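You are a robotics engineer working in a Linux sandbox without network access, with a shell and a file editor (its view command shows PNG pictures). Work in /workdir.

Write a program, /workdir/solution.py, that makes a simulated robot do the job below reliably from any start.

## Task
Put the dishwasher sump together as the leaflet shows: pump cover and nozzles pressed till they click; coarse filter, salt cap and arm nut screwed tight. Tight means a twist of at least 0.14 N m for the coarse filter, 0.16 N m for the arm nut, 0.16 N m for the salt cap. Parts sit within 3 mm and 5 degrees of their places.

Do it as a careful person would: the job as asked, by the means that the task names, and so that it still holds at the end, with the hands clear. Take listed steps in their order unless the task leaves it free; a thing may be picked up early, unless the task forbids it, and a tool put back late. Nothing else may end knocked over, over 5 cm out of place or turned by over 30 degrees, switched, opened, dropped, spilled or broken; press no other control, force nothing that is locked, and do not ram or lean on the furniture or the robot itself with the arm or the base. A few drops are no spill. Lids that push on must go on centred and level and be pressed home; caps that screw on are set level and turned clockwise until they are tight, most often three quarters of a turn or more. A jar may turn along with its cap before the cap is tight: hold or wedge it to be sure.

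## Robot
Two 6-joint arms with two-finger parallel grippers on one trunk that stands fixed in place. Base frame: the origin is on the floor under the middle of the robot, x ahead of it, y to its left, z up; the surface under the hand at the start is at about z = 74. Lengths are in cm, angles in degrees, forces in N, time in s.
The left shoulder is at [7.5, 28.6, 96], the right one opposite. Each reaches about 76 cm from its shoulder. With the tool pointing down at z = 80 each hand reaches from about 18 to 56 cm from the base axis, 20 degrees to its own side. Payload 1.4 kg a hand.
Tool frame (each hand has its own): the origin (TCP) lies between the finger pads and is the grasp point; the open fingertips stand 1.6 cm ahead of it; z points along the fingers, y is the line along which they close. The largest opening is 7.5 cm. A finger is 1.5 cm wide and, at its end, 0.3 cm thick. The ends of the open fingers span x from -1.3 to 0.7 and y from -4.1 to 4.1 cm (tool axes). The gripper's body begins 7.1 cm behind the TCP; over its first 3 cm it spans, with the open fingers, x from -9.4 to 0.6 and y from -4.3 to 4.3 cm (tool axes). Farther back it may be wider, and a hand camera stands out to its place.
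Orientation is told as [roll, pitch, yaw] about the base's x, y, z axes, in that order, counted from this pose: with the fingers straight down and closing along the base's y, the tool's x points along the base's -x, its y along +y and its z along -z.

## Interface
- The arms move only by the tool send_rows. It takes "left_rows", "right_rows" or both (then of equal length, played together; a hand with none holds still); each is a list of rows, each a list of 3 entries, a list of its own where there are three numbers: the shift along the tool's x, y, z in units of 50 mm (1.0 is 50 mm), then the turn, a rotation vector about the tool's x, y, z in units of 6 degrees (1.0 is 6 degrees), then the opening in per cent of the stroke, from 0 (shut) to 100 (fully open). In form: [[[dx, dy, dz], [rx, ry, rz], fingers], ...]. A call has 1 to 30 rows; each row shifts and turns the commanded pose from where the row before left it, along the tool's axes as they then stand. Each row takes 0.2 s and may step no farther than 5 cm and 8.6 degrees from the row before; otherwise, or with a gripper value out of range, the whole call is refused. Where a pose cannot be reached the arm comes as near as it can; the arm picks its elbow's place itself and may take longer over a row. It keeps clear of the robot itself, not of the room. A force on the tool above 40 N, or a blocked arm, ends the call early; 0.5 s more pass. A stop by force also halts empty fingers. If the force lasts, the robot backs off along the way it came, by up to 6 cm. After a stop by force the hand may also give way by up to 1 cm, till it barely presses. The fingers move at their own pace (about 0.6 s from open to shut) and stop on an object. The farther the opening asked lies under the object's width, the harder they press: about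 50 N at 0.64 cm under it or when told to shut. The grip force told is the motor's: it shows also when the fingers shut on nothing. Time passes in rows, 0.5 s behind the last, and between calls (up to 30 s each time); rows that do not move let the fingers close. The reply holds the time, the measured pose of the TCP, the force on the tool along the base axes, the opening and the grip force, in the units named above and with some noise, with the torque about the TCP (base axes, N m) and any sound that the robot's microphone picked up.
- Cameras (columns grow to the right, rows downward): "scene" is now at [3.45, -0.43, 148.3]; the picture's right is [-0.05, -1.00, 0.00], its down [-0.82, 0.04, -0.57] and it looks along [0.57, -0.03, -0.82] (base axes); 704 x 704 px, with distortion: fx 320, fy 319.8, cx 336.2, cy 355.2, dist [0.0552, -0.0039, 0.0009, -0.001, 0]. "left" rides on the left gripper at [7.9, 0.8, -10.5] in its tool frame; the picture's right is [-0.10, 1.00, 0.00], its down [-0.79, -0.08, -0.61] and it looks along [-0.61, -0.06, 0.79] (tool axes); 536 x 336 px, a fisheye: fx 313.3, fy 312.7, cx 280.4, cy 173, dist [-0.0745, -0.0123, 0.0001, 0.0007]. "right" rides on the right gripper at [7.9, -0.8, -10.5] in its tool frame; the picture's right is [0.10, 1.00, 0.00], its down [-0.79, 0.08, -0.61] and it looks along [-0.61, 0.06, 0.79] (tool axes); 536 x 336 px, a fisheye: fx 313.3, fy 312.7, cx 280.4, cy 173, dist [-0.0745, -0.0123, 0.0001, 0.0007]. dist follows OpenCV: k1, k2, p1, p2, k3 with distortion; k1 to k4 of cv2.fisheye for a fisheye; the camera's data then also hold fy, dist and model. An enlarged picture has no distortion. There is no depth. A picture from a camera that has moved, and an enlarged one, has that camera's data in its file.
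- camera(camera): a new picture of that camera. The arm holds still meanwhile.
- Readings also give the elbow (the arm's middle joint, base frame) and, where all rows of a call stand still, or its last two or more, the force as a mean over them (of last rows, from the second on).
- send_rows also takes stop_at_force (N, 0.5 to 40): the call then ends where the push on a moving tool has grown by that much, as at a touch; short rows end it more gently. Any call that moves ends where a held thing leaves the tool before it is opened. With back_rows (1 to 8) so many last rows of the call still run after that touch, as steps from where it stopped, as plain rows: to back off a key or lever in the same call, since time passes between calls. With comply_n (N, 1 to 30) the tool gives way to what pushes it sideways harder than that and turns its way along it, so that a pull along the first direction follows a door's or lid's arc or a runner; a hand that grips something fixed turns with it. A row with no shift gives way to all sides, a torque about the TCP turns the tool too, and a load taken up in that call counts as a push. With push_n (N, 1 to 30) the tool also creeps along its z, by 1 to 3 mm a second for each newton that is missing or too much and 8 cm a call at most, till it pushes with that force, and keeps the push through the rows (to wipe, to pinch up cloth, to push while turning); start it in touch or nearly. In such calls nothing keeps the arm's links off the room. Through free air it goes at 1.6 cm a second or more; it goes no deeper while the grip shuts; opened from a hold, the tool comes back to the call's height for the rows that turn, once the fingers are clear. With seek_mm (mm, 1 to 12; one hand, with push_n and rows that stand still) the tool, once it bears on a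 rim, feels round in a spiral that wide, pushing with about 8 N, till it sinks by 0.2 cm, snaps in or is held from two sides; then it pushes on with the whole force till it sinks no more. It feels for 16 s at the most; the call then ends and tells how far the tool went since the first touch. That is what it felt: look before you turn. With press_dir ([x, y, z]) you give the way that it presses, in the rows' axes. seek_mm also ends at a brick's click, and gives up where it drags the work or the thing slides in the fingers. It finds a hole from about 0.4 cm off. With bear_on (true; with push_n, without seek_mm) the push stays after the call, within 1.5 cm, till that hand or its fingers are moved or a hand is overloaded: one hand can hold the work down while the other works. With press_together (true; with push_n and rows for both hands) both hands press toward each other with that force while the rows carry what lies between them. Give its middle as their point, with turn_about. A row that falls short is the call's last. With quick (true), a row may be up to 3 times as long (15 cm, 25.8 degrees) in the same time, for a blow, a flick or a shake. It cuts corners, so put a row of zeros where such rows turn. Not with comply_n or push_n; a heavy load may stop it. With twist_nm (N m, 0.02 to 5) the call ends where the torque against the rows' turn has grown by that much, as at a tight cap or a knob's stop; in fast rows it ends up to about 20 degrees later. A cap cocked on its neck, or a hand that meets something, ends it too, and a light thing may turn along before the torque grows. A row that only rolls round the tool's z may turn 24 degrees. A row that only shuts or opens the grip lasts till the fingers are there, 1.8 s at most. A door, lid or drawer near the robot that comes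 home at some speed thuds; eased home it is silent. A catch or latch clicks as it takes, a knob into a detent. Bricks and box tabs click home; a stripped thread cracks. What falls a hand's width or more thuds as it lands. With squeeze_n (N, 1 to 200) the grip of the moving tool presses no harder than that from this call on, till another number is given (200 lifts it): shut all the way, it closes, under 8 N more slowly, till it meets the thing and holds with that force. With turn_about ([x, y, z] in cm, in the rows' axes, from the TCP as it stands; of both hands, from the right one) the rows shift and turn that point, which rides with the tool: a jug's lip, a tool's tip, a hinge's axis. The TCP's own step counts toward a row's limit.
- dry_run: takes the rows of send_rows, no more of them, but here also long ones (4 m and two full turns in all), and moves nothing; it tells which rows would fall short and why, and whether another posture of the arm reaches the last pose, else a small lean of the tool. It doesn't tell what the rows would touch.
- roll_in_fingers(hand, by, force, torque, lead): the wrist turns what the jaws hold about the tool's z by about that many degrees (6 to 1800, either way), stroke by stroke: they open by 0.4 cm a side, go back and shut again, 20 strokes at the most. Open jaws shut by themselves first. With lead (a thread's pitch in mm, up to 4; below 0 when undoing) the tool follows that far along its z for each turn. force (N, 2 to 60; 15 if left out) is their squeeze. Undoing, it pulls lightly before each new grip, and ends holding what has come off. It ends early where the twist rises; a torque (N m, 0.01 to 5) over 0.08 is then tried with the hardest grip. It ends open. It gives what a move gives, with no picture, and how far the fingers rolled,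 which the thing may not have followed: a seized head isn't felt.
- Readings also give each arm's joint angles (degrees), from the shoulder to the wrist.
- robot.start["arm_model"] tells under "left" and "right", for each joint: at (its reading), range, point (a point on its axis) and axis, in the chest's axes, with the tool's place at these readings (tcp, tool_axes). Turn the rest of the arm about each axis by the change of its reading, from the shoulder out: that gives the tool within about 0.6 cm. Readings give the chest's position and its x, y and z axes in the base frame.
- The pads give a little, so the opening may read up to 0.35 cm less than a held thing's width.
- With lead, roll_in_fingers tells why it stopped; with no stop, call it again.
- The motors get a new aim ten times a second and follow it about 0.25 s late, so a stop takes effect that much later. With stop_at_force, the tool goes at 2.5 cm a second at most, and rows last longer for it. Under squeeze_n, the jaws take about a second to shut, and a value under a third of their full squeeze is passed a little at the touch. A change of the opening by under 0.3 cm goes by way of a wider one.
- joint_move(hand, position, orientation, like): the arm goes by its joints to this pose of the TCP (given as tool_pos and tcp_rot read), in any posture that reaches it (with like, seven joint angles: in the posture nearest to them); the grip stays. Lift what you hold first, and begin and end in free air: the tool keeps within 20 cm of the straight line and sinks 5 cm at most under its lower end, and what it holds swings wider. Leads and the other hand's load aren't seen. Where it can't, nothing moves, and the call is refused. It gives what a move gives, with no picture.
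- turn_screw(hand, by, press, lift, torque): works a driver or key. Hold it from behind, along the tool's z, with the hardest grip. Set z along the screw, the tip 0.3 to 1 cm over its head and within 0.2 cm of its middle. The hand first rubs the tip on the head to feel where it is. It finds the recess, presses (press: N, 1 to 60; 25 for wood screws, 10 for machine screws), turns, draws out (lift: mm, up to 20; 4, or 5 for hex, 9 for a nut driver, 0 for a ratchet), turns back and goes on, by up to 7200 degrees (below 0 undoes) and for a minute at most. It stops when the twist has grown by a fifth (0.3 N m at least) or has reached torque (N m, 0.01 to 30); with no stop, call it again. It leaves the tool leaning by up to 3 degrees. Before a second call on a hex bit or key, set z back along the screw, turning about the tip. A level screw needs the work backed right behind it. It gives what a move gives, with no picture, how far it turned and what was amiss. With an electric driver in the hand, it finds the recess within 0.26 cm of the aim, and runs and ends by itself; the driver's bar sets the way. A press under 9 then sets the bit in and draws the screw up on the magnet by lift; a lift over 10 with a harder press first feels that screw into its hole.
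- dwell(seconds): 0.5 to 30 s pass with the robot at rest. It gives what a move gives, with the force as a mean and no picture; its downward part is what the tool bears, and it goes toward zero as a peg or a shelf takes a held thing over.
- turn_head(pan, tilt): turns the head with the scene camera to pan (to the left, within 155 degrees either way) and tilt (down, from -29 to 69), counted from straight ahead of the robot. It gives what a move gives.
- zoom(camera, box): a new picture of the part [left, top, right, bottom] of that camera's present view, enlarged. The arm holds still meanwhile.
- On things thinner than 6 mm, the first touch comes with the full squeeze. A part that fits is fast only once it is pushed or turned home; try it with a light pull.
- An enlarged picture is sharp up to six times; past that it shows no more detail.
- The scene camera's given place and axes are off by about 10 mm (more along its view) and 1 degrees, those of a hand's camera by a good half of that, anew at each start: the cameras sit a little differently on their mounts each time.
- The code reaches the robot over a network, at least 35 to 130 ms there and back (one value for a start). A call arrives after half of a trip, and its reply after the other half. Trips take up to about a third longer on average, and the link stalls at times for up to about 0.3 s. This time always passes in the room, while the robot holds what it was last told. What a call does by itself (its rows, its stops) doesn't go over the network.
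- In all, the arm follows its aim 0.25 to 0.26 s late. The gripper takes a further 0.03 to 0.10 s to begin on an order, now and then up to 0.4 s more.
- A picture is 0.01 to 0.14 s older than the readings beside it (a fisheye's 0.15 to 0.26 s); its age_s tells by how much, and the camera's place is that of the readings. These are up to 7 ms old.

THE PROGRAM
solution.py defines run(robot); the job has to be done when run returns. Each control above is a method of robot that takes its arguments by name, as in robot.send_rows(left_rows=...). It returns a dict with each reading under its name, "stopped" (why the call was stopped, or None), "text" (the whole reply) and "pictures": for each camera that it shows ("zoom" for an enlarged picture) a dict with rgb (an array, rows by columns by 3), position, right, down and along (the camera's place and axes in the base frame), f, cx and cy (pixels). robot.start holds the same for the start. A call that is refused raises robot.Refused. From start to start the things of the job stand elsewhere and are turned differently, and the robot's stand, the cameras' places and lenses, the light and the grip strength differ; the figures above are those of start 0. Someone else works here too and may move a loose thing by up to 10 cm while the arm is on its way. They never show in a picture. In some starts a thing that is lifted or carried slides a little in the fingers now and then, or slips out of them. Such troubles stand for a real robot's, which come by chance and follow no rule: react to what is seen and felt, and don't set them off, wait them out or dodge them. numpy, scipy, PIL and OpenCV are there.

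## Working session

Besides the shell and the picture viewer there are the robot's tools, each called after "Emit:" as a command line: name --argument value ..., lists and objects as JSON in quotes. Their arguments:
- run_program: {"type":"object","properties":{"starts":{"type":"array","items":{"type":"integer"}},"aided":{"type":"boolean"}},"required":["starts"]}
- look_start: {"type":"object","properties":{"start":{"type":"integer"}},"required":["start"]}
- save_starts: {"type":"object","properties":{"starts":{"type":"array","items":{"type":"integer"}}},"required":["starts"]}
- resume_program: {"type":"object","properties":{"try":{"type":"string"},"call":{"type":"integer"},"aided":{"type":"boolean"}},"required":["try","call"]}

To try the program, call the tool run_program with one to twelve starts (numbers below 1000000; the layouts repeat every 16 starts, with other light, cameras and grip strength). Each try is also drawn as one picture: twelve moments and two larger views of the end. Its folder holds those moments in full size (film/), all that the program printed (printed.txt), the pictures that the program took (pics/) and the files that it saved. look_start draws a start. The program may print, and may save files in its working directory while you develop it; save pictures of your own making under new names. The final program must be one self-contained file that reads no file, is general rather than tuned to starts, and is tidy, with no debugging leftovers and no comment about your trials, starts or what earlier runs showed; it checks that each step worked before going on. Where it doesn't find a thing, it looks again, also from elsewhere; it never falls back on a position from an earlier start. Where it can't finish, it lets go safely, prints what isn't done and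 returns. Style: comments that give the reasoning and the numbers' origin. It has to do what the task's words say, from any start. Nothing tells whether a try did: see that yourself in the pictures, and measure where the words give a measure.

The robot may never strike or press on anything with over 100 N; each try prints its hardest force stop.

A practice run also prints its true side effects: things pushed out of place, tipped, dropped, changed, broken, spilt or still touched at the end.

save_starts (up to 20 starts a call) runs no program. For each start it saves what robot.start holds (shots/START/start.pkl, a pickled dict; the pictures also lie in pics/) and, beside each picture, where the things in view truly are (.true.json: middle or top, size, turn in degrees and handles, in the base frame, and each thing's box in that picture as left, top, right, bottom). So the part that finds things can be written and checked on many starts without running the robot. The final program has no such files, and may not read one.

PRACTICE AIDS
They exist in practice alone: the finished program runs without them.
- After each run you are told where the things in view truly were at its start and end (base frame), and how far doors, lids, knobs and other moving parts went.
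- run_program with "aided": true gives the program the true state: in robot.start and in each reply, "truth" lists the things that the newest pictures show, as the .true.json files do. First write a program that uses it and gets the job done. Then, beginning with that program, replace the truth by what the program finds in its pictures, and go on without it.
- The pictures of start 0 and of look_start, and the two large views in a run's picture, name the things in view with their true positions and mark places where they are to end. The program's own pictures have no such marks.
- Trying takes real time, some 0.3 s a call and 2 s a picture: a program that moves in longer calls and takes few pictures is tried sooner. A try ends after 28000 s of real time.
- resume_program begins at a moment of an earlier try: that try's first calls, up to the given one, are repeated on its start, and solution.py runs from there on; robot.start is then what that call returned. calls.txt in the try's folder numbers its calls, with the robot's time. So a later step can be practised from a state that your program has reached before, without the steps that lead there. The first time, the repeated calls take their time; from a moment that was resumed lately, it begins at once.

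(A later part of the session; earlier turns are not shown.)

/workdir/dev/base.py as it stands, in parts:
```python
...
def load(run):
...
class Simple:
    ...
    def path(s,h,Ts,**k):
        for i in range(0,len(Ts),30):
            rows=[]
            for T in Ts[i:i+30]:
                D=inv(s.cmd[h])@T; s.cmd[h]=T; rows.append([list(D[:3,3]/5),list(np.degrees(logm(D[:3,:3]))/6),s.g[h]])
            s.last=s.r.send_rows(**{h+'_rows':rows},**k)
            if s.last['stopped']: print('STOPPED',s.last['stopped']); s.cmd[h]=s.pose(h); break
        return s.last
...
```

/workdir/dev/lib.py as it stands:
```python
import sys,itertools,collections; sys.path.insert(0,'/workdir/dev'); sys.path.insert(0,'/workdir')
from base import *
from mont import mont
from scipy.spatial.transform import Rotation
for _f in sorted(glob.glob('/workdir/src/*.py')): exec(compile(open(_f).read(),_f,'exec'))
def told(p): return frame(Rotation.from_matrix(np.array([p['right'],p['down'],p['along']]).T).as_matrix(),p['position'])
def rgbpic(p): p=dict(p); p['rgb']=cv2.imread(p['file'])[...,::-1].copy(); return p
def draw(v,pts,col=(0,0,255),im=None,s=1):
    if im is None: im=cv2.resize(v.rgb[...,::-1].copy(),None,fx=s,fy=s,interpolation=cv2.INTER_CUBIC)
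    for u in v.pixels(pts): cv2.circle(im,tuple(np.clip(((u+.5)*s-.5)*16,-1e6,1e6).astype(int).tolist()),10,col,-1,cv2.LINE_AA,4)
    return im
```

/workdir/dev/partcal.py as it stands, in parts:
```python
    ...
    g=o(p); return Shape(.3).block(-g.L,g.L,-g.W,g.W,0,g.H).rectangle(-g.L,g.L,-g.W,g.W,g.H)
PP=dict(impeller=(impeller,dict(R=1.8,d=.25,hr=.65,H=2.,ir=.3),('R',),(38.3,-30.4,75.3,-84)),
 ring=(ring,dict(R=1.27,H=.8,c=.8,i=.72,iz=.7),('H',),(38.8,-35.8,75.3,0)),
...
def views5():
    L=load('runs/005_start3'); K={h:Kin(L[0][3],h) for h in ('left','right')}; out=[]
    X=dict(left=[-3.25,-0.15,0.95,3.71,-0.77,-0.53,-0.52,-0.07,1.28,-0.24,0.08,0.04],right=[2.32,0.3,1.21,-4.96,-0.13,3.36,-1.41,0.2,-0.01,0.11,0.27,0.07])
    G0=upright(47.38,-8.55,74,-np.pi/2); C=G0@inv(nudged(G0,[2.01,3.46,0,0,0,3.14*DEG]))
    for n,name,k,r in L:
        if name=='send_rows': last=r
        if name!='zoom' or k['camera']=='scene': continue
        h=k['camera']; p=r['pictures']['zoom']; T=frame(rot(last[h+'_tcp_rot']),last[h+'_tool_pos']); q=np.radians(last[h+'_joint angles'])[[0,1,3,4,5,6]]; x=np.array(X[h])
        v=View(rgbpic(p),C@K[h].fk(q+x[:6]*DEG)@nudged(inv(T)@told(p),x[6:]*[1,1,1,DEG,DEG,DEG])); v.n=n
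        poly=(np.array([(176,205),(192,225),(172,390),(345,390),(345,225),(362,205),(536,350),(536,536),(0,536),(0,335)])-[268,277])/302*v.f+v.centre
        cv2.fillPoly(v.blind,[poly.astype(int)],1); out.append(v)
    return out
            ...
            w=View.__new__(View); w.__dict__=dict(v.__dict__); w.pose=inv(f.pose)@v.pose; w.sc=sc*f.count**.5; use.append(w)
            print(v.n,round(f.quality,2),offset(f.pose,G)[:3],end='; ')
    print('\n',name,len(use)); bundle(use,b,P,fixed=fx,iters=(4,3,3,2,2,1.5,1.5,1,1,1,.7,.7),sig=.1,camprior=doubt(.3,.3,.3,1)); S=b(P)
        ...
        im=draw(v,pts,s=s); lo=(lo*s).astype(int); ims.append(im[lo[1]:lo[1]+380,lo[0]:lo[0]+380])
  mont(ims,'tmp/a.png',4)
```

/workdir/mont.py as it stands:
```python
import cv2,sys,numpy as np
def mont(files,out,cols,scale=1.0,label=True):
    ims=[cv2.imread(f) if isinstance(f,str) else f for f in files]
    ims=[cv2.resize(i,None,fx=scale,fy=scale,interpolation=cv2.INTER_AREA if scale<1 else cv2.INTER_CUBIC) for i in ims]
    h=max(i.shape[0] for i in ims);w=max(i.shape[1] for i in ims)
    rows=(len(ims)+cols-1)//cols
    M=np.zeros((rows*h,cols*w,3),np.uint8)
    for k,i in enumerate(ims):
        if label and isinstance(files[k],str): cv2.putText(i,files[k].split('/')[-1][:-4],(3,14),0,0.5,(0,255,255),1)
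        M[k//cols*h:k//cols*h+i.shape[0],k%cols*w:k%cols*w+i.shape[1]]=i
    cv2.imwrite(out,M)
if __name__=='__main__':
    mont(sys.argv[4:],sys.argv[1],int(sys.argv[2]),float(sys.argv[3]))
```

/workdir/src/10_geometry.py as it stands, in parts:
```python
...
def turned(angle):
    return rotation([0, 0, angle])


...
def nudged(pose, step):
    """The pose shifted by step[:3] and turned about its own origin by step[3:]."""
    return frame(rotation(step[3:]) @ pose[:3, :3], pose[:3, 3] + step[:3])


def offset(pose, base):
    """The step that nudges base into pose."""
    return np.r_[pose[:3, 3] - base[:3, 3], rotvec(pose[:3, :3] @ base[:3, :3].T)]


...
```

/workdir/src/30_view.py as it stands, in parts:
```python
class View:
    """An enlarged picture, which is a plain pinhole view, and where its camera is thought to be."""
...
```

Emit:
run_program --starts '[3,8]'

```text
start 3: the program ran to its end; ended at 74 s after 88 calls; force stops 0; side effects: none; picture: runs/008_start3/film.png
truly, at the start (base frame, cm): pump impeller middle [38.3, -30.4, 76.3], turned -84.0 degrees; valve ball middle [39.8, -45.5, 76.0], turned 6.0 degrees; flat sieve middle [38.2, 20.3, 76.0], turned -104.0 degrees; fine filter middle [60.7, 15.3, 77.0], turned -93.0 degrees; thrust ring middle [38.8, -35.8, 75.7], turned -84.0 degrees; nozzle arm middle [64.8, -34.7, 75.0], turned -86.0 degrees; pump cover middle [73.0, 21.4, 75.5], turned -105.0 degrees; coarse filter middle [56.6, 23.4, 77.6], turned -72.0 degrees; arm nut middle [39.3, -40.9, 76.0], turned -84.0 degrees; yellow nozzle middle [32.8, -40.7, 75.6], turned -84.0 degrees; green nozzle middle [31.8, -30.7, 75.6], turned -84.0 degrees; green nozzle middle [33.3, -45.7, 75.6], turned -84.0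 degrees; yellow nozzle middle [32.3, -35.7, 75.6], turned -84.0 degrees; salt cap middle [66.6, -51.8, 74.9], turned -72.0 degrees; sieve rest middle [38.5, 21.5, 74.7], turned -104.0 degrees; peg board middle [36.5, -37.8, 74.9], turned -84.0 degrees
truly, at the end (base frame, cm): pump impeller middle [38.3, -30.4, 76.3], turned -84.0 degrees; valve ball middle [39.8, -45.5, 76.0], turned 6.0 degrees; flat sieve middle [38.2, 20.3, 76.0], turned -104.0 degrees; fine filter middle [60.7, 15.3, 77.0], turned -93.0 degrees; thrust ring middle [38.8, -35.8, 75.7], turned -84.0 degrees; nozzle arm middle [64.8, -34.7, 75.0], turned -86.0 degrees; pump cover middle [73.0, 21.4, 75.5], turned -105.0 degrees; coarse filter middle [56.6, 23.4, 77.6], turned -72.0 degrees; arm nut middle [39.3, -40.9, 76.0], turned -84.0 degrees; yellow nozzle middle [32.8, -40.7, 75.6], turned -84.0 degrees; green nozzle middle [31.8, -30.7, 75.6], turned -84.0 degrees; green nozzle middle [33.3, -45.7, 75.6], turned -84.0 degrees; yellow nozzle middle [32.3, -35.7, 75.6], turned -84.0 degrees; salt cap middle [66.6, -51.8, 74.9], turned -72.0 degrees; sieve rest middle [38.5, 21.5, 74.7], turned -104.0 degrees; brass thumb nut middle [44.5, 49.5, 75.7], turned -90.0 degrees

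start 8: the program ran to its end; ended at 73 s after 88 calls; force stops 0; side effects: none; picture: runs/008_start8/film.png
truly, at the start (base frame, cm): pump impeller middle [43.5, -35.0, 76.3], turned -122.0 degrees; valve ball middle [35.4, -47.9, 76.0], turned -32.0 degrees; flat sieve middle [44.6, 19.8, 76.0], turned -88.0 degrees; fine filter middle [66.8, 13.3, 77.0], turned -110.0 degrees; thrust ring middle [40.6, -39.6, 75.7], turned -122.0 degrees; nozzle arm middle [60.9, -25.6, 75.0], turned -91.0 degrees; pump cover middle [73.4, 22.7, 75.5], turned -81.0 degrees; coarse filter middle [57.3, 14.9, 77.6], turned -124.0 degrees; arm nut middle [37.8, -44.0, 76.0], turned -122.0 degrees; yellow nozzle middle [32.8, -39.7, 75.6], turned -122.0 degrees; green nozzle middle [38.2, -31.3, 75.6], turned -122.0 degrees; green nozzle middle [30.1, -44.0, 75.6], turned -122.0 degrees; yellow nozzle middle [35.5, -35.5, 75.6], turned -122.0 degrees; salt cap middle [69.7, -44.6, 74.9], turned -62.0 degrees; sieve rest middle [44.6, 21.1, 74.7], turned -88.0 degrees; peg board middle [37.5, -39.8, 74.9], turned -122.0 degrees
truly, at the end (base frame, cm): pump impeller middle [43.5, -35.0, 76.3], turned -122.0 degrees; valve ball middle [35.4, -47.9, 76.0], turned -32.0 degrees; flat sieve middle [44.6, 19.8, 76.0], turned -88.0 degrees; fine filter middle [66.8, 13.3, 77.0], turned -110.0 degrees; thrust ring middle [40.6, -39.6, 75.7], turned -122.0 degrees; nozzle arm middle [60.9, -25.6, 75.0], turned -91.0 degrees; pump cover middle [73.4, 22.7, 75.5], turned -81.0 degrees; coarse filter middle [57.3, 14.9, 77.6], turned -124.0 degrees; arm nut middle [37.8, -44.0, 76.0], turned -122.0 degrees; yellow nozzle middle [32.8, -39.7, 75.6], turned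 -122.0 degrees; green nozzle middle [38.2, -31.3, 75.6], turned -122.0 degrees; green nozzle middle [30.1, -44.0, 75.6], turned -122.0 degrees; yellow nozzle middle [35.5, -35.5, 75.6], turned -122.0 degrees; salt cap middle [69.7, -44.6, 74.9], turned -62.0 degrees; sieve rest middle [44.6, 21.1, 74.7], turned -88.0 degrees; brass thumb nut middle [44.5, 49.5, 75.7], turned -90.0 degrees
```

```bash
cd /workdir; cat > tmp/t.py <<'E'
import sys; sys.path.insert(0,'dev')
from lib import *
ims=[]
for j in range(6):
  for R in sorted(glob.glob('runs/*'))[-2:]:
    o=pickle.load(open(R+'/out.pkl','rb')); im=np.full((230,760,3),255,np.uint8)
    for y in np.arange(-1.5,2.1,.5): cv2.line(im,(0,int(130-y*60)),(760,int(130-y*60)),(220,220,220))
    for k,c,s in ((0,(0,0,0),57.3),(1,(0,0,255),57.3),(3,(255,128,0),[1,1,1,5,5,5][j])):
        cv2.polylines(im,[np.c_[np.arange(len(o))*8.6,130-o[:,k,j]*s*60].astype(int)],False,c,1,cv2.LINE_AA)
    ims.append(im)
mont(ims,'tmp/a.png',2)
E
python3 tmp/t.py
```

```text
(no output)
```

View /workdir/tmp/a.png

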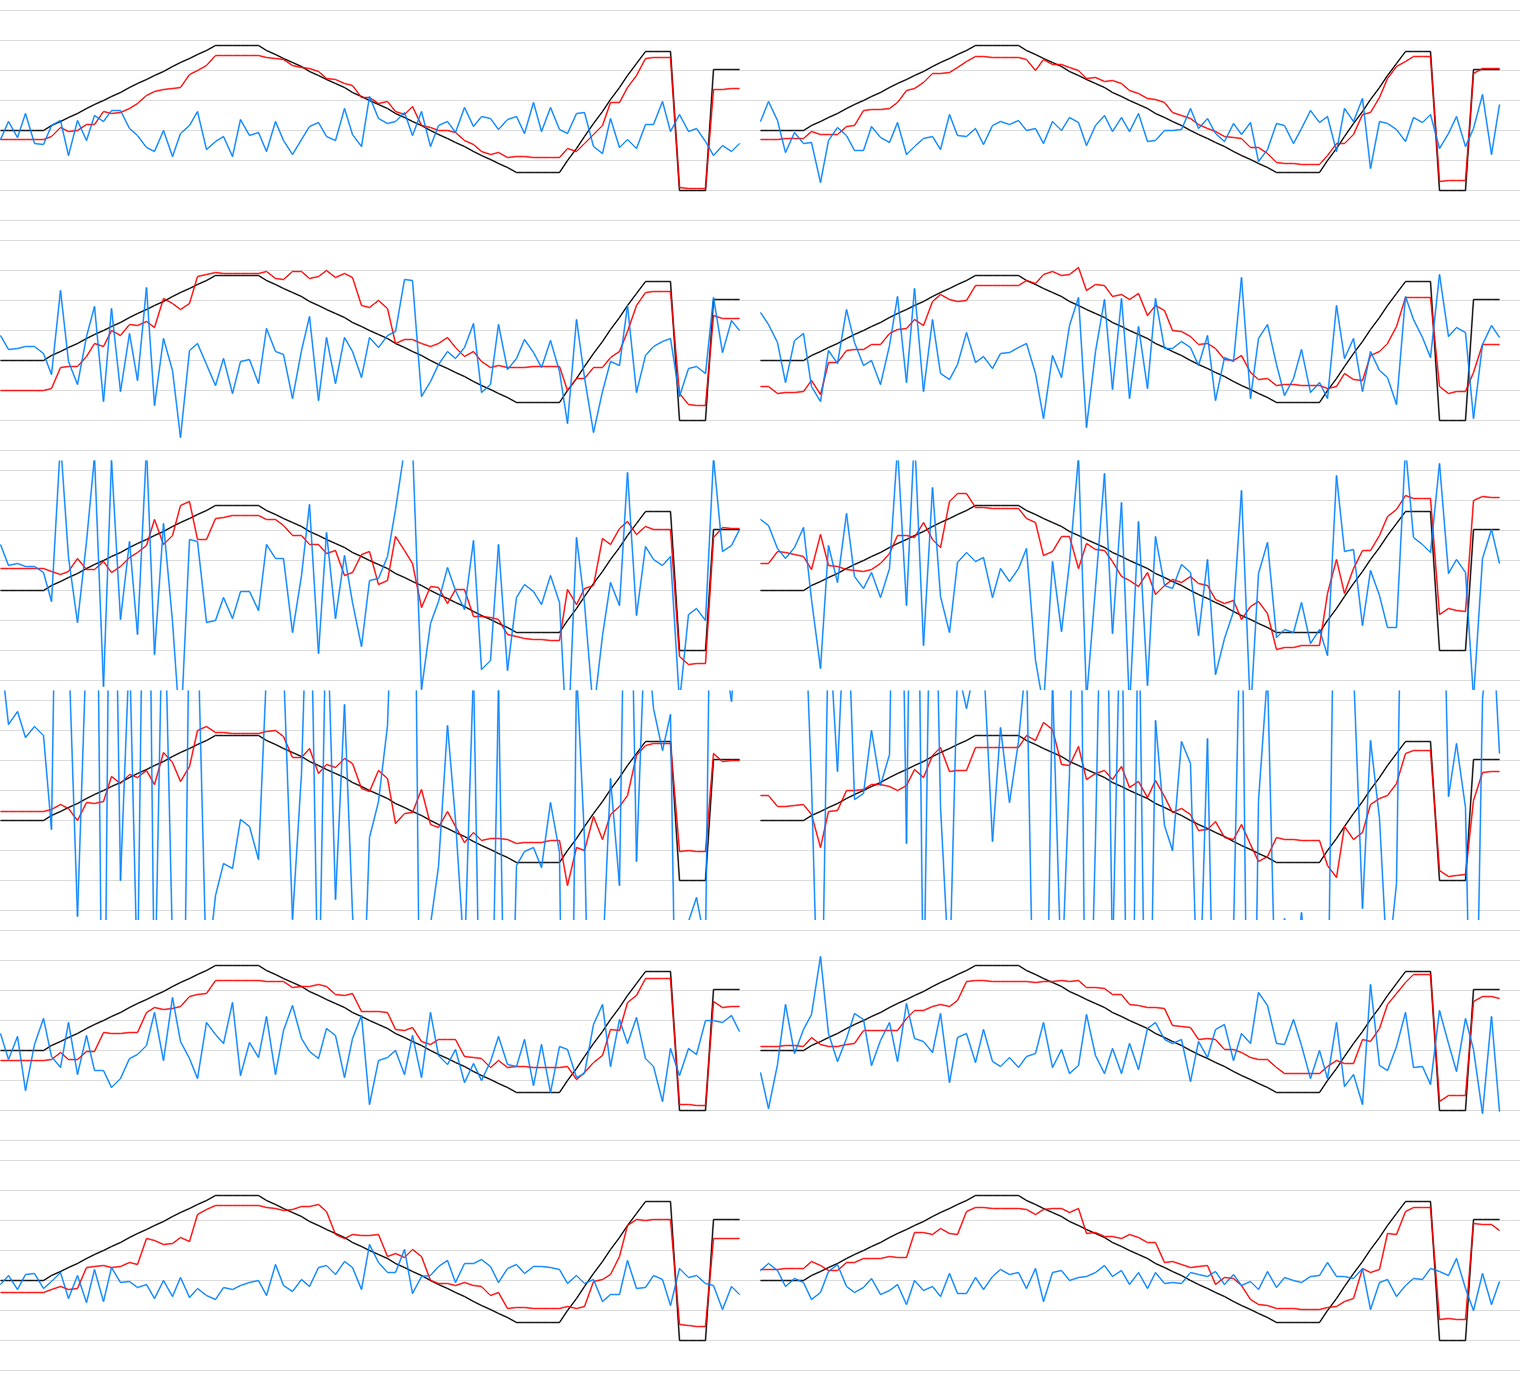

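```bash
cd /workdir; python3 - <<'E'
s=open('dev/partcal.py').read()
s=s.replace("v=View(rgbpic(p),C@K[h].fk(q+x[:6]*DEG)@nudged(inv(T)@told(p),x[6:]*[1,1,1,DEG,DEG,DEG])); v.n=n",
"""az=q[0]*(1 if h=='right' else -1); E=dict(right=[-1.49,0.21,1.04,0.18,0,0.21],left=[-0.73,-0.2,1.33,-0.36,0.01,-0.49])[h]
        e=np.r_[[0,0,.4],turned(az)@[1.2,-3.3,-3.9]*DEG] if h=='right' else np.r_[[.5,1,-.5],turned(az)@[-.4,4.5,-1.1]*DEG]
        v=View(rgbpic(p),nudged(T,e)@nudged(inv(T)@told(p),np.array(E)*[1,1,1,DEG,DEG,DEG])); v.n=n""").replace("d=.25,hr","d=.22,hr").replace("print(v.n,round(f.quality,2),offset(f.pose,G)[:3],end='; ')","print(v.n,round(f.quality,2),offset(f.pose,G)[:3].round(1),end='; ') if len(use)<5 else 0").replace("380","310").replace("a.png',4","a.png',5")
open('dev/partcal.py','w').write(s)
E
python3 dev/partcal.py impeller ring nozzle nut arm cap fine coarse cover sieve | sed 's/(0.00[0-9])//g'
```

```text
45 0.61 [-0.1  0.1  0.2]; 49 0.76 [0.2 0.3 0.1]; 52 0.93 [-0.3  0.6  0. ]; 
 impeller 3
rms 0.3119317 d=0.001 hr=0.698 H=1.696 ir=0.319
45 0.82 [-0.1  0.2  0.3]; 48 0.78 [0.2 0.3 0.1]; 49 0.84 [0.2 0.3 0.2]; 52 0.73 [-0.3  0.6  0.1]; 
 ring 6
rms 0.30282298 R=1.379 c=0.773 i=0.774 iz=0.772
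56 0.87 [-0.   0.5 -0.2]; 57 0.94 [-0.1  0.5  0.1]; 60 0.91 [ 0.3  0.7 -0.2]; 77 0.88 [ 0.1  0.9 -0.3]; 
 nozzle 4
rms 0.320866 a=1.802(0.016) t=0.554 H=2.040(0.017) d=0.159
48 0.85 [ 0.3  0.3 -0. ]; 53 0.68 [-0.2  0.5 -0.2]; 57 0.7 [-0.1  0.4  0. ]; 61 0.7 [ 0.3  0.5 -0. ]; 
 nut 6
rms 0.5884786 H=1.074 i=0.530
68 0.76 [ 0.5 -0.2 -0.7]; 69 0.57 [ 0.9 -0.1 -1. ]; 72 0.79 [ 0.7 -0.4 -1.2]; 
 arm 3
rms 0.34795594 R=1.670 H=1.863 c=0.713 i=0.720(0.011) iz=1.821(0.013) W=1.227 h=1.205 a=4.708 b=8.434(0.011) hr=0.434 hi=0.420(0.100)
73 0.74 [ 0.2 -0.3 -0.6]; 
 cap 1
rms 0.4409991 a=1.341 t=2.238 H=1.744
121 0.55 [1.  0.3 0.4]; 129 0.65 [1.  1.  0.3]; 133 0.62 [0.7 0.4 0.4]; 
 fine 3
rms 0.5268381 r=2.497 a=5.047 R=2.901 c=2.275 i=2.074 iz=5.814
120 0.66 [0.4 0.3 0.4]; 125 0.53 [ 1.2  0.9 -0.2]; 129 0.59 [ 1.3  1.3 -0.6]; 133 0.56 [ 0.9  0.3 -0.1]; 
 coarse 4
rms 0.59563804 r=1.830 a=5.703(0.022) b=5.925(0.022) l=2.138 w=0.392 H=7.165(0.024)
125 0.77 [1.  1.  0.2]; 141 0.73 [1.  0.7 0.8]; 
 cover 2
rms 0.41559386 b=1.768 l=1.783 w=0.271 H=2.941
29 0.75 [-1.3 -1.9 -2.1]; 80 0.79 [ 0.6 -0.  -0.4]; 104 0.78 [ 0.6  0.6 -0.8]; 105 0.64 [ 0.7  0.5 -1.7]; 
 sieve 7
rms 0.50560904 W=6.683 l=9.731 w=6.285 h=0.158(0.012) R=2.961 i=2.557 H=1.177(0.010) x=0.526 y=-0.508 hr=1.342 hx=6.860 hy=1.825
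```

```bash
cd /workdir && ls -la . src dev runs tmp && cat src/10_geometry.py src/20_shape.py
```

```text
.:
total 44
drwxr-xr-x  9 agent agent 4096 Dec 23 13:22 .
drwxr-xr-x 22 root  root  4096 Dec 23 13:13 ..
drwxr-xr-x  3 agent agent 4096 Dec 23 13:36 dev
-rw-r--r--  1 agent agent  745 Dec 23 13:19 mont.py
drwxr-xr-x  2 agent agent 4096 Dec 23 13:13 pics
drwxr-xr-x 10 agent agent 4096 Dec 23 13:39 runs
drwxr-xr-x 18 agent agent 4096 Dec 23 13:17 shots
-rw-r--r--  1 agent agent  576 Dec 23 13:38 solution.py
drwxr-xr-x  2 agent agent 4096 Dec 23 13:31 src
drwxr-xr-x  3 agent agent 4096 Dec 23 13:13 start0
drwxr-xr-x  2 agent agent 4096 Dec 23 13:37 tmp

dev:
total 40
drwxr-xr-x 3 agent agent 4096 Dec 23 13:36 .
drwxr-xr-x 9 agent agent 4096 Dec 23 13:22 ..
drwxr-xr-x 2 agent agent 4096 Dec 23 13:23 __pycache__
-rw-r--r-- 1 agent agent 3842 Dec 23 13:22 base.py
-rw-r--r-- 1 agent agent 1511 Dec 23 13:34 fingercal.py
-rw-r--r-- 1 agent agent 2806 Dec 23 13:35 fingercal2.py
-rw-r--r-- 1 agent agent  770 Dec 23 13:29 lib.py
-rw-r--r-- 1 agent agent 5010 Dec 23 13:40 partcal.py
-rw-r--r-- 1 agent agent 4049 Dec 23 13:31 sumpcal.py

runs:
total 40
drwxr-xr-x 10 agent agent 4096 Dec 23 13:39 .
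drwxr-xr-x  9 agent agent 4096 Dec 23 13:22 ..
drwxr-xr-x  4 agent agent 4096 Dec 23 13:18 002_start3
drwxr-xr-x  3 agent agent 4096 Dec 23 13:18 003_start15
drwxr-xr-x  4 agent agent 4096 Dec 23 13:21 004_start3
drwxr-xr-x  4 agent agent 4096 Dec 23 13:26 005_start3
drwxr-xr-x  4 agent agent 4096 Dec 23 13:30 006_start3
drwxr-xr-x  4 agent agent 4096 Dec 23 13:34 007_start3
drwxr-xr-x  4 agent agent 4096 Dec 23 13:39 008_start3
drwxr-xr-x  4 agent agent 4096 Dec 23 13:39 008_start8

src:
total 36
drwxr-xr-x 2 agent agent 4096 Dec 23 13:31 .
drwxr-xr-x 9 agent agent 4096 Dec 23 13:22 ..
-rw-r--r-- 1 agent agent 1683 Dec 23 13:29 10_geometry.py
-rw-r--r-- 1 agent agent 5355 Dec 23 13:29 20_shape.py
-rw-r--r-- 1 agent agent 6102 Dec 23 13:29 30_view.py
-rw-r--r-- 1 agent agent 5098 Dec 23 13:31 40_fit.py

tmp:
total 12124
drwxr-xr-x 2 agent agent    4096 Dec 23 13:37 .
drwxr-xr-x 9 agent agent    4096 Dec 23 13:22 ..
-rw-r--r-- 1 agent agent 2421509 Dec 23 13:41 a.png
-rw-r--r-- 1 agent agent 3513697 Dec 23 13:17 all0.png
-rw-r--r-- 1 agent agent 3514685 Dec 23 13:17 all1.png
-rw-r--r-- 1 agent agent 2882827 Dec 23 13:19 b.png
-rw-r--r-- 1 agent agent    2612 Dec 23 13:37 k.py
-rw-r--r-- 1 agent agent    1084 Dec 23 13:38 kin.pkl
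-rw-r--r-- 1 agent agent     550 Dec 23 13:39 t.py
-rw-r--r-- 1 agent agent   50311 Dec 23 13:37 v.pkl
# ----------------------------------------------------------------------------------------------
# Geometry. Lengths are in cm, angles in radians, poses are 4 x 4 matrices.
# ----------------------------------------------------------------------------------------------
DEG = np.pi / 180
UP = np.array([0.0, 0.0, 1.0])
inv = np.linalg.inv
norm = np.linalg.norm


def rotation(vector):
    return cv2.Rodrigues(np.asarray(vector, float))[0]


def rotvec(matrix):
    return Rotation.from_matrix(matrix[:3, :3]).as_rotvec()


def turned(angle):
    return rotation([0, 0, angle])


def frame(axes=None, origin=(0, 0, 0)):
    pose = np.eye(4)
    if axes is not None:
        pose[:3, :3] = axes[:3, :3]
    pose[:3, 3] = origin
    return pose


def upright(x, y, z, yaw=0.0):
    return frame(turned(yaw), (x, y, z))


def shifted(pose, shift):
    return frame(pose, pose[:3, 3] + shift)


def nudged(pose, step):
    """The pose shifted by step[:3] and turned about its own origin by step[3:]."""
    return frame(rotation(step[3:]) @ pose[:3, :3], pose[:3, 3] + step[:3])


def offset(pose, base):
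    """The step that nudges base into pose."""
    return np.r_[pose[:3, 3] - base[:3, 3], rotvec(pose[:3, :3] @ base[:3, :3].T)]


def apply(pose, points):
    return np.asarray(points, float) @ pose[:3, :3].T + pose[:3, 3]


def yaw_of(pose):
    return np.arctan2(pose[1, 0] - pose[0, 1], pose[0, 0] + pose[1, 1])


def tilt_of(pose):
    return np.arccos(np.clip(pose[2, 2], -1, 1))


def wrapped(angle, period=2 * np.pi):
    return (angle + period / 2) % period - period / 2


def unit(vectors):
    return vectors / np.maximum(norm(vectors, axis=-1, keepdims=True), 1e-12)


class Shape:
    """A rigid thing as the cameras see it: points along its edges, and the surfaces that hide."""

    def __init__(self, spacing):
        self.spacing = spacing
        self.points = np.zeros((0, 3))
        self.tangents = np.zeros((0, 3))
        self.bands = []     # turned surfaces: x, y, r0, z0, r1, z1
        self.flanks = []    # those of them whose outline shows
        self.blocks = []    # lowest and highest corner
        self.spheres = []   # height of the centre, radius

    def _along(self, length):
        count = max(2, int(length / self.spacing + 0.37))
        return (np.arange(count)[:, None] + 0.5) / count

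    def _add(self, points, tangents):
        self.points = np.vstack([self.points, points])
        self.tangents = np.vstack([self.tangents, np.broadcast_to(tangents, points.shape)])
        return self

    def lines(self, *corners):
        corners = np.array(corners, float)
        for a, b in zip(corners, corners[1:]):
            self._add(a + (b - a) * self._along(norm(b - a)), unit(b - a))
        return self

    def rectangle(self, x0, x1, y0, y1, z):
        return self.lines((x0, y0, z), (x1, y0, z), (x1, y1, z), (x0, y1, z), (x0, y0, z))

    def posts(self, x0, x1, y0, y1, z0, z1):
        for x, y in itertools.product((x0, x1), (y0, y1)):
            self.lines((x, y, z0), (x, y, z1))
        return self

    def circle(self, radius, z, at=(0, 0)):
        angle = 2 * np.pi * self._along(max(2 * np.pi * radius, 16 * self.spacing))
        cos, sin = np.cos(angle), np.sin(angle)
        return self._add(np.hstack([cos, sin, 0 * cos]) * radius + (*at, z),
                         np.hstack([-sin, cos, 0 * cos]))

    def block(self, x0, x1, y0, y1, z0, z1):
        self.blocks.append(((x0, y0, z0), (x1, y1, z1)))
        return self

    def sphere(self, z, radius):
        self.spheres.append((z, radius))
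        return self

    def lathe(self, profile, at=(0, 0), faint=()):
        """A turned body from its (radius, height) corners; the faint ones show no usable edge."""
        for index, (radius, z) in enumerate(profile):
            if radius > 0 and index not in faint:
                self.circle(radius, z, at)
        for (r0, z0), (r1, z1) in zip(profile, profile[1:]):
            self.bands.append((*at, r0, z0, r1, z1))
            if z1 - z0 > 0.25:
                self.flanks.append((*at, r0, z0, r1, z1))
        return self

    def edges(self, eye):
        """Edge points and their directions, with the outlines of round bodies seen from eye."""
        points, tangents = [self.points], [self.tangents]
        for x, y, r0, z0, r1, z1 in self.flanks:
            cosine = (r0 + (r1 - r0) * (eye[2] - z0) / (z1 - z0)) / np.hypot(eye[0] - x, eye[1] - y)
            for side in (-1, 1) if abs(cosine) < 0.9 else ():
                angle = np.arctan2(eye[1] - y, eye[0] - x) + side * np.arccos(cosine)
                out = np.array([np.cos(angle), np.sin(angle), 0])
                a, b = out * r0 + (x, y, z0), out * r1 + (x, y, z1)
                points.append(a + (b - a) * self._along(z1 - z0))
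                tangents.append(np.broadcast_to(unit(b - a), points[-1].shape))
        for z, radius in self.spheres:
            away = eye - z * UP
            across = unit(np.cross(away, (0.6, 0.8, 0)))
            upward = np.cross(unit(away), across)
            angle = 2 * np.pi * self._along(2 * np.pi * radius)
            ratio = radius ** 2 / (away @ away)
            points.append(z * UP + away * ratio + radius * np.sqrt(1 - ratio)
                          * (np.cos(angle) * across + np.sin(angle) * upward))
            tangents.append(np.cos(angle) * upward - np.sin(angle) * across)
        return np.vstack(points), np.vstack(tangents)

    def hides(self, eye, points, skin=0.04):
        """Which of the points lie behind a surface by more than skin, seen from eye."""
        ray = unit(eye - points)
        ray[np.abs(ray) < 1e-9] = 1e-9
        reach = norm(eye - points, axis=1)
        hidden = np.zeros(len(points), bool)
        dx, dy, dz = ray.T
        for low, high in self.blocks:
            a, b = (low - points) / ray, (high - points) / ray
            enter, leave = np.minimum(a, b).max(1), np.maximum(a, b).min(1)
            hidden |= (leave > np.maximum(enter, 0) + skin) & (enter < reach)
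        for x, y, r0, z0, r1, z1 in self.bands:
            px, py, pz = (points - (x, y, z0)).T
            if abs(z1 - z0) < 0.01:
                t = -pz / dz
                r = np.hypot(px + t * dx, py + t * dy)
                hidden |= (t > skin) & (t < reach) & ((r - r0) * (r - r1) < 0)
                continue
            slope = (r1 - r0) / (z1 - z0)
            r = r0 + slope * pz
            a = dx * dx + dy * dy - (slope * dz) ** 2 + 1e-12
            b = px * dx + py * dy - r * slope * dz
            root = b * b - a * (px * px + py * py - r * r)
            for sign in (-1, 1):
                t = (sign * np.sqrt(np.abs(root)) - b) / a
                share = (pz + t * dz) / (z1 - z0)
                hidden |= (root > 0) & (t > skin) & (t < reach) & (share > 0) & (share < 1)
        for z, radius in self.spheres:
            t = ((z * UP - points) * ray).sum(1)
            hidden |= (t > skin) & (norm(points + t[:, None] * ray - z * UP, axis=1) < radius)
        return hidden
```

```bash
cd /workdir && cat src/30_view.py src/40_fit.py
```

```text
class View:
    """An enlarged picture, which is a plain pinhole view, and where its camera is thought to be."""

    def __init__(self, picture, pose):
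        self.rgb = np.asarray(picture["rgb"])
        self.size = self.rgb.shape[0]
        self.f = float(picture["f"])
        self.centre = np.array([picture["cx"], picture["cy"]], float) - 0.5
        self.pose = pose
        self.blind = np.zeros(self.rgb.shape[:2], np.uint8)    # where the robot itself shows
        # The square root lifts edges in the dark tub to the weight of those on the bright table;
        # colour counts more than brightness, because shadows have none.
        red, green, blue = cv2.split(20 * np.sqrt(self.rgb.astype(np.float32) + 8))
        self.image = cv2.merge([cv2.GaussianBlur((red + green + blue) / 3, (0, 0), 0.6),
                                cv2.GaussianBlur(0.9 * (red - green), (0, 0), 0.9),
                                cv2.GaussianBlur(0.3 * (red + green - 2 * blue), (0, 0), 0.9)])
        self._maps = {}

    def project(self, points):
        """Pixels of points that are given in the camera's frame."""
        return self.centre + self.f * points[..., :2] / np.maximum(points[..., 2:], 0.1)

    def pixels(self, points):
        return self.project(apply(inv(self.pose), points))

    def ground(self, pixels, z):
        """Where the rays through these pixels meet the height z."""
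        flat = (np.asarray(pixels, float) - self.centre) / self.f
        rays = flat @ self.pose[:3, :2].T + self.pose[:3, 2]
        return self.pose[:3, 3] + rays * (z - self.pose[2, 3]) / rays[..., 2:]

    def shows(self, pixels, margin=4):
        inside = ((pixels > margin) & (pixels < self.size - 1 - margin)).all(-1)
        index = np.clip(pixels, 0, self.size - 1).astype(int)
        return inside & (self.blind[index[..., 1], index[..., 0]] == 0)

    def edges(self, things, others=()):
        """The visible edge points and directions of things, a list of (shape, pose).

        others may hide them. Edges that pass close behind another thing are left out too,
        because it is just how the two stand to each other that is not yet known."""
        eye = self.pose[:3, 3]
        found = [(pose, *shape.edges(apply(inv(pose), eye))) for shape, pose in things]
        points = np.vstack([apply(pose, p) for pose, p, _ in found])
        tangents = np.vstack([t @ pose[:3, :3].T for pose, _, t in found])
        keep = self.shows(self.pixels(points)) & ((points - eye) @ self.pose[:3, 2] > 3)
        keep &= np.abs((unit(points - eye) * tangents).sum(1)) < 0.97
        points, tangents = points[keep], tangents[keep]
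        beside = [0.12 * sign * self.pose[:3, axis] for axis in (0, 1) for sign in (-1, 1)]
        for group, shifts, skin in ((things, [0], 0.04), (others, beside, 0.5)):
            for (shape, pose), shift in itertools.product(group, shifts):
                back = inv(pose)
                keep = ~shape.hides(apply(back, eye), apply(back, points + shift), skin)
                points, tangents = points[keep], tangents[keep]
        return points, tangents

    def outline(self, points, tangents):
        """Pixels and unit normals of edge points."""
        pixels = self.pixels(points)
        along = unit(self.pixels(points + 0.01 * tangents) - pixels)
        return pixels, along[:, ::-1] * (1, -1)

    def crossings(self, pixels, normals, reach, count=5):
        """The strongest edges along each normal: their distances and strengths (0 to 1)."""
        steps = np.arange(-reach - 2, reach + 3, dtype=np.float32)
        total = 0
        for aside in (-2.4, -1.2, 0, 1.2, 2.4):
            grid = ((pixels + aside * normals[:, ::-1] * (1, -1))[:, None]
                    + steps[:, None] * normals[:, None]).astype(np.float32)
            total = total + cv2.remap(self.image, grid, None, cv2.INTER_LINEAR,
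                                      borderMode=cv2.BORDER_REPLICATE)
        slope = norm(total[:, 2:] - total[:, :-2], axis=2) / 10
        before, here, after = slope[:, :-2], slope[:, 1:-1], slope[:, 2:]
        peaks = np.where((here >= before) & (here > after), here, 0)
        places = steps[2:-2] + 0.5 * (after - before) / np.maximum(2 * here - before - after, 1e-6)
        order = np.argsort(-peaks, axis=1)[:, :count]
        peaks = np.take_along_axis(peaks, order, 1)
        places = np.where(peaks > 0, np.take_along_axis(places, order, 1), 99)
        peaks = np.maximum(peaks - 0.6, 0)    # the cameras' grain gives slopes up to about 0.6
        return places, peaks / (peaks + 1.5)

    def edge_maps(self, slack):
        """For eight directions: how near each pixel is to an edge that runs that way (0 to 1)."""
        if slack not in self._maps:
            image = cv2.GaussianBlur(self.image, (0, 0), 0.9)
            gx, gy = (cv2.Sobel(image, cv2.CV_32F, a, 1 - a) / 8 for a in (1, 0))
            xx, yy, xy = (gx * gx).sum(2), (gy * gy).sum(2), (gx * gy).sum(2)
            strength = np.maximum(np.hypot(xx - yy, 2 * xy) ** 0.5 - 0.7, 0)
            strength /= strength + 1.2
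            angle = 0.5 * np.arctan2(2 * xy, xx - yy)
            disc = cv2.getStructuringElement(cv2.MORPH_ELLIPSE, (2 * (slack // 2) + 1,) * 2)
            maps = []
            for direction in np.arange(8) * np.pi / 8:
                agrees = np.clip(1.8 - np.abs(wrapped(angle - direction, np.pi)) / 0.24, 0, 1)
                spread = cv2.dilate((strength * agrees).astype(np.float32), disc)
                maps.append(cv2.GaussianBlur(spread, (0, 0), 0.4 * slack))
            self._maps[slack] = np.array(maps)
        return self._maps[slack]

    def match(self, pixels, normals, slack):
        """How well outlines (any leading axes, then points) lie on edges of the picture."""
        direction = np.round(np.arctan2(normals[..., 1], normals[..., 0]) * 8 / np.pi).astype(int) % 8
        index = np.clip(np.round(pixels), 0, self.size - 1).astype(int)
        near = self.edge_maps(slack)[direction, index[..., 1], index[..., 0]]
        return np.where(self.shows(pixels, 1), near, 0.15).mean(-1)


# quality: share of the visible edges that were found; spread: covariance of a nudge of the pose.
Fit = collections.namedtuple("Fit", "pose quality spread count")


def doubt(across, height, tilt, yaw):
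    """A covariance for nudges, from standard deviations in cm and degrees."""
    return np.diag([across, across, height, tilt * DEG, tilt * DEG, yaw * DEG]) ** 2 + 1e-10 * np.eye(6)


def lever(arm):
    """Turns a nudge about one point into the same motion told about a point arm further on."""
    matrix = np.eye(6)
    matrix[:3, 3:] = np.cross(arm, np.eye(3))
    return matrix


def normal_motion(view, points, normals, pivot):
    """How far each edge point moves along its normal, in pixels, per unit of a nudge about pivot."""
    local = apply(inv(view.pose), points)
    depth = local[:, 2:]
    inward = -(normals * local[:, :2]).sum(1, keepdims=True) / depth
    by_shift = view.f / depth * np.hstack([normals, inward]) @ view.pose[:3, :3].T
    return np.hstack([by_shift, np.cross(points - pivot, by_shift)])


def likely_poses(view, parts, pose, prior, others, count):
    """A random search through the prior that narrows down; gives the few best distinct poses."""
    points, tangents = view.edges([(shape, pose @ place) for shape, place in parts], others)
    if len(points) < 12:
        return []
    random = np.random.default_rng(0)
    some = random.permutation(len(points))[:220]
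    points = points[some]
    normals = view.outline(points, tangents[some])[1]
    root = np.linalg.cholesky(prior)
    motion = normal_motion(view, points, normals, pose[:3, 3]) @ root / np.sqrt(len(points))
    _, gains, axes = np.linalg.svd(motion, full_matrices=False)
    root = root @ axes.T
    draws = 1.2 * random.standard_normal((int(np.clip(np.prod(1 + gains / 1.5) * 12, 300, 6000)), 6))
    for slack in (11, 7, 3) if gains[0] > 6 else (5, 3):
        steps = draws @ root.T
        turns = Rotation.from_rotvec(-steps[:, 3:]).as_matrix()
        pixels = view.pixels((points - pose[:3, 3]) @ turns + (pose[:3, 3] + steps[:, :3])[:, None])
        order = np.argsort(0.003 * (draws ** 2).sum(1) - view.match(pixels, normals, slack))[:400]
        best = []
        while len(order) and len(best) < 24:
            best.append(order[0])
            order = order[norm((draws[order] - draws[order[0]]) * gains, axis=1) > 1 + slack / 3]
        kept = draws[best]
        scatter = random.standard_normal((50, *kept.shape)) * np.minimum(0.2 * slack / gains, 0.6)
        draws = np.vstack([kept, (kept + scatter).reshape(-1, 6)])
    return [nudged(pose, root @ draw) for draw in kept[:count]]


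def snapped(views, parts, pose, guess, prior, others, widths=(3.0, 1.5, 0.8)):
    """Pulls the model's edges on to the nearest edges of the pictures, ever more choosily."""
    stiffness = inv(prior)
    for width in widths:
        motions, places, strengths, weights = [], [], [], []
        for view in views:
            points, tangents = view.edges([(shape, pose @ place) for shape, place in parts], others)
            if len(points) < 8:
                continue
            pixels, normals = view.outline(points, tangents)
            motions.append(normal_motion(view, points, normals, pose[:3, 3]))
            place, strength = view.crossings(pixels, normals, int(3 * width) + 2)
            places.append(place)
            strengths.append(strength)
            # Points less than 8 pixels apart share their errors, so they share their weight.
            apart = np.median(norm(np.diff(pixels, axis=0), axis=1))
            weights.append(np.full(len(points), min(apart / 8, 1)))
        if not motions:
            return Fit(guess, 0.0, prior, 0)
        motion, place, strength, weight = map(np.concatenate, (motions, places, strengths, weights))
        step, gone = np.zeros(6), offset(pose, guess)
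        for narrowing in (1, 1, 0.8, 0.8, 0.65, 0.65):
            miss = place - (motion @ step)[:, None]
            pull = strength ** 2 * np.exp(-0.5 * (miss / (width * narrowing)) ** 2)
            pull *= (weight / (pull.sum(1) + 0.15) / (width * narrowing) ** 2)[:, None]
            known = stiffness + motion.T @ (motion * pull.sum(1, keepdims=True))
            step = np.linalg.solve(known, motion.T @ (pull * place).sum(1) - stiffness @ gone)
        pose = nudged(pose, step)
    miss = place - (motion @ step)[:, None]
    found = (np.minimum(strength / 0.5, 1) * np.exp(-0.5 * miss ** 2)).max(1)
    return Fit(pose, np.average(found, weights=weight), inv(known), len(found))


def fitted(views, parts, guess, prior, others=(), tries=3):
    """The pose near guess at which parts, a list of (shape, place), best explain the pictures."""
    starts = [guess] + likely_poses(views[0], parts, guess, prior, others, tries)
    fits = [snapped(views, parts, start, guess, prior, others) for start in starts]
    most = max(fit.count for fit in fits) + 1

    def merit(fit):
        gone = offset(fit.pose, guess)
        return fit.quality * (fit.count / most) ** 0.3 - 0.002 * gone @ np.linalg.solve(prior, gone)

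    return max(fits, key=merit)
```

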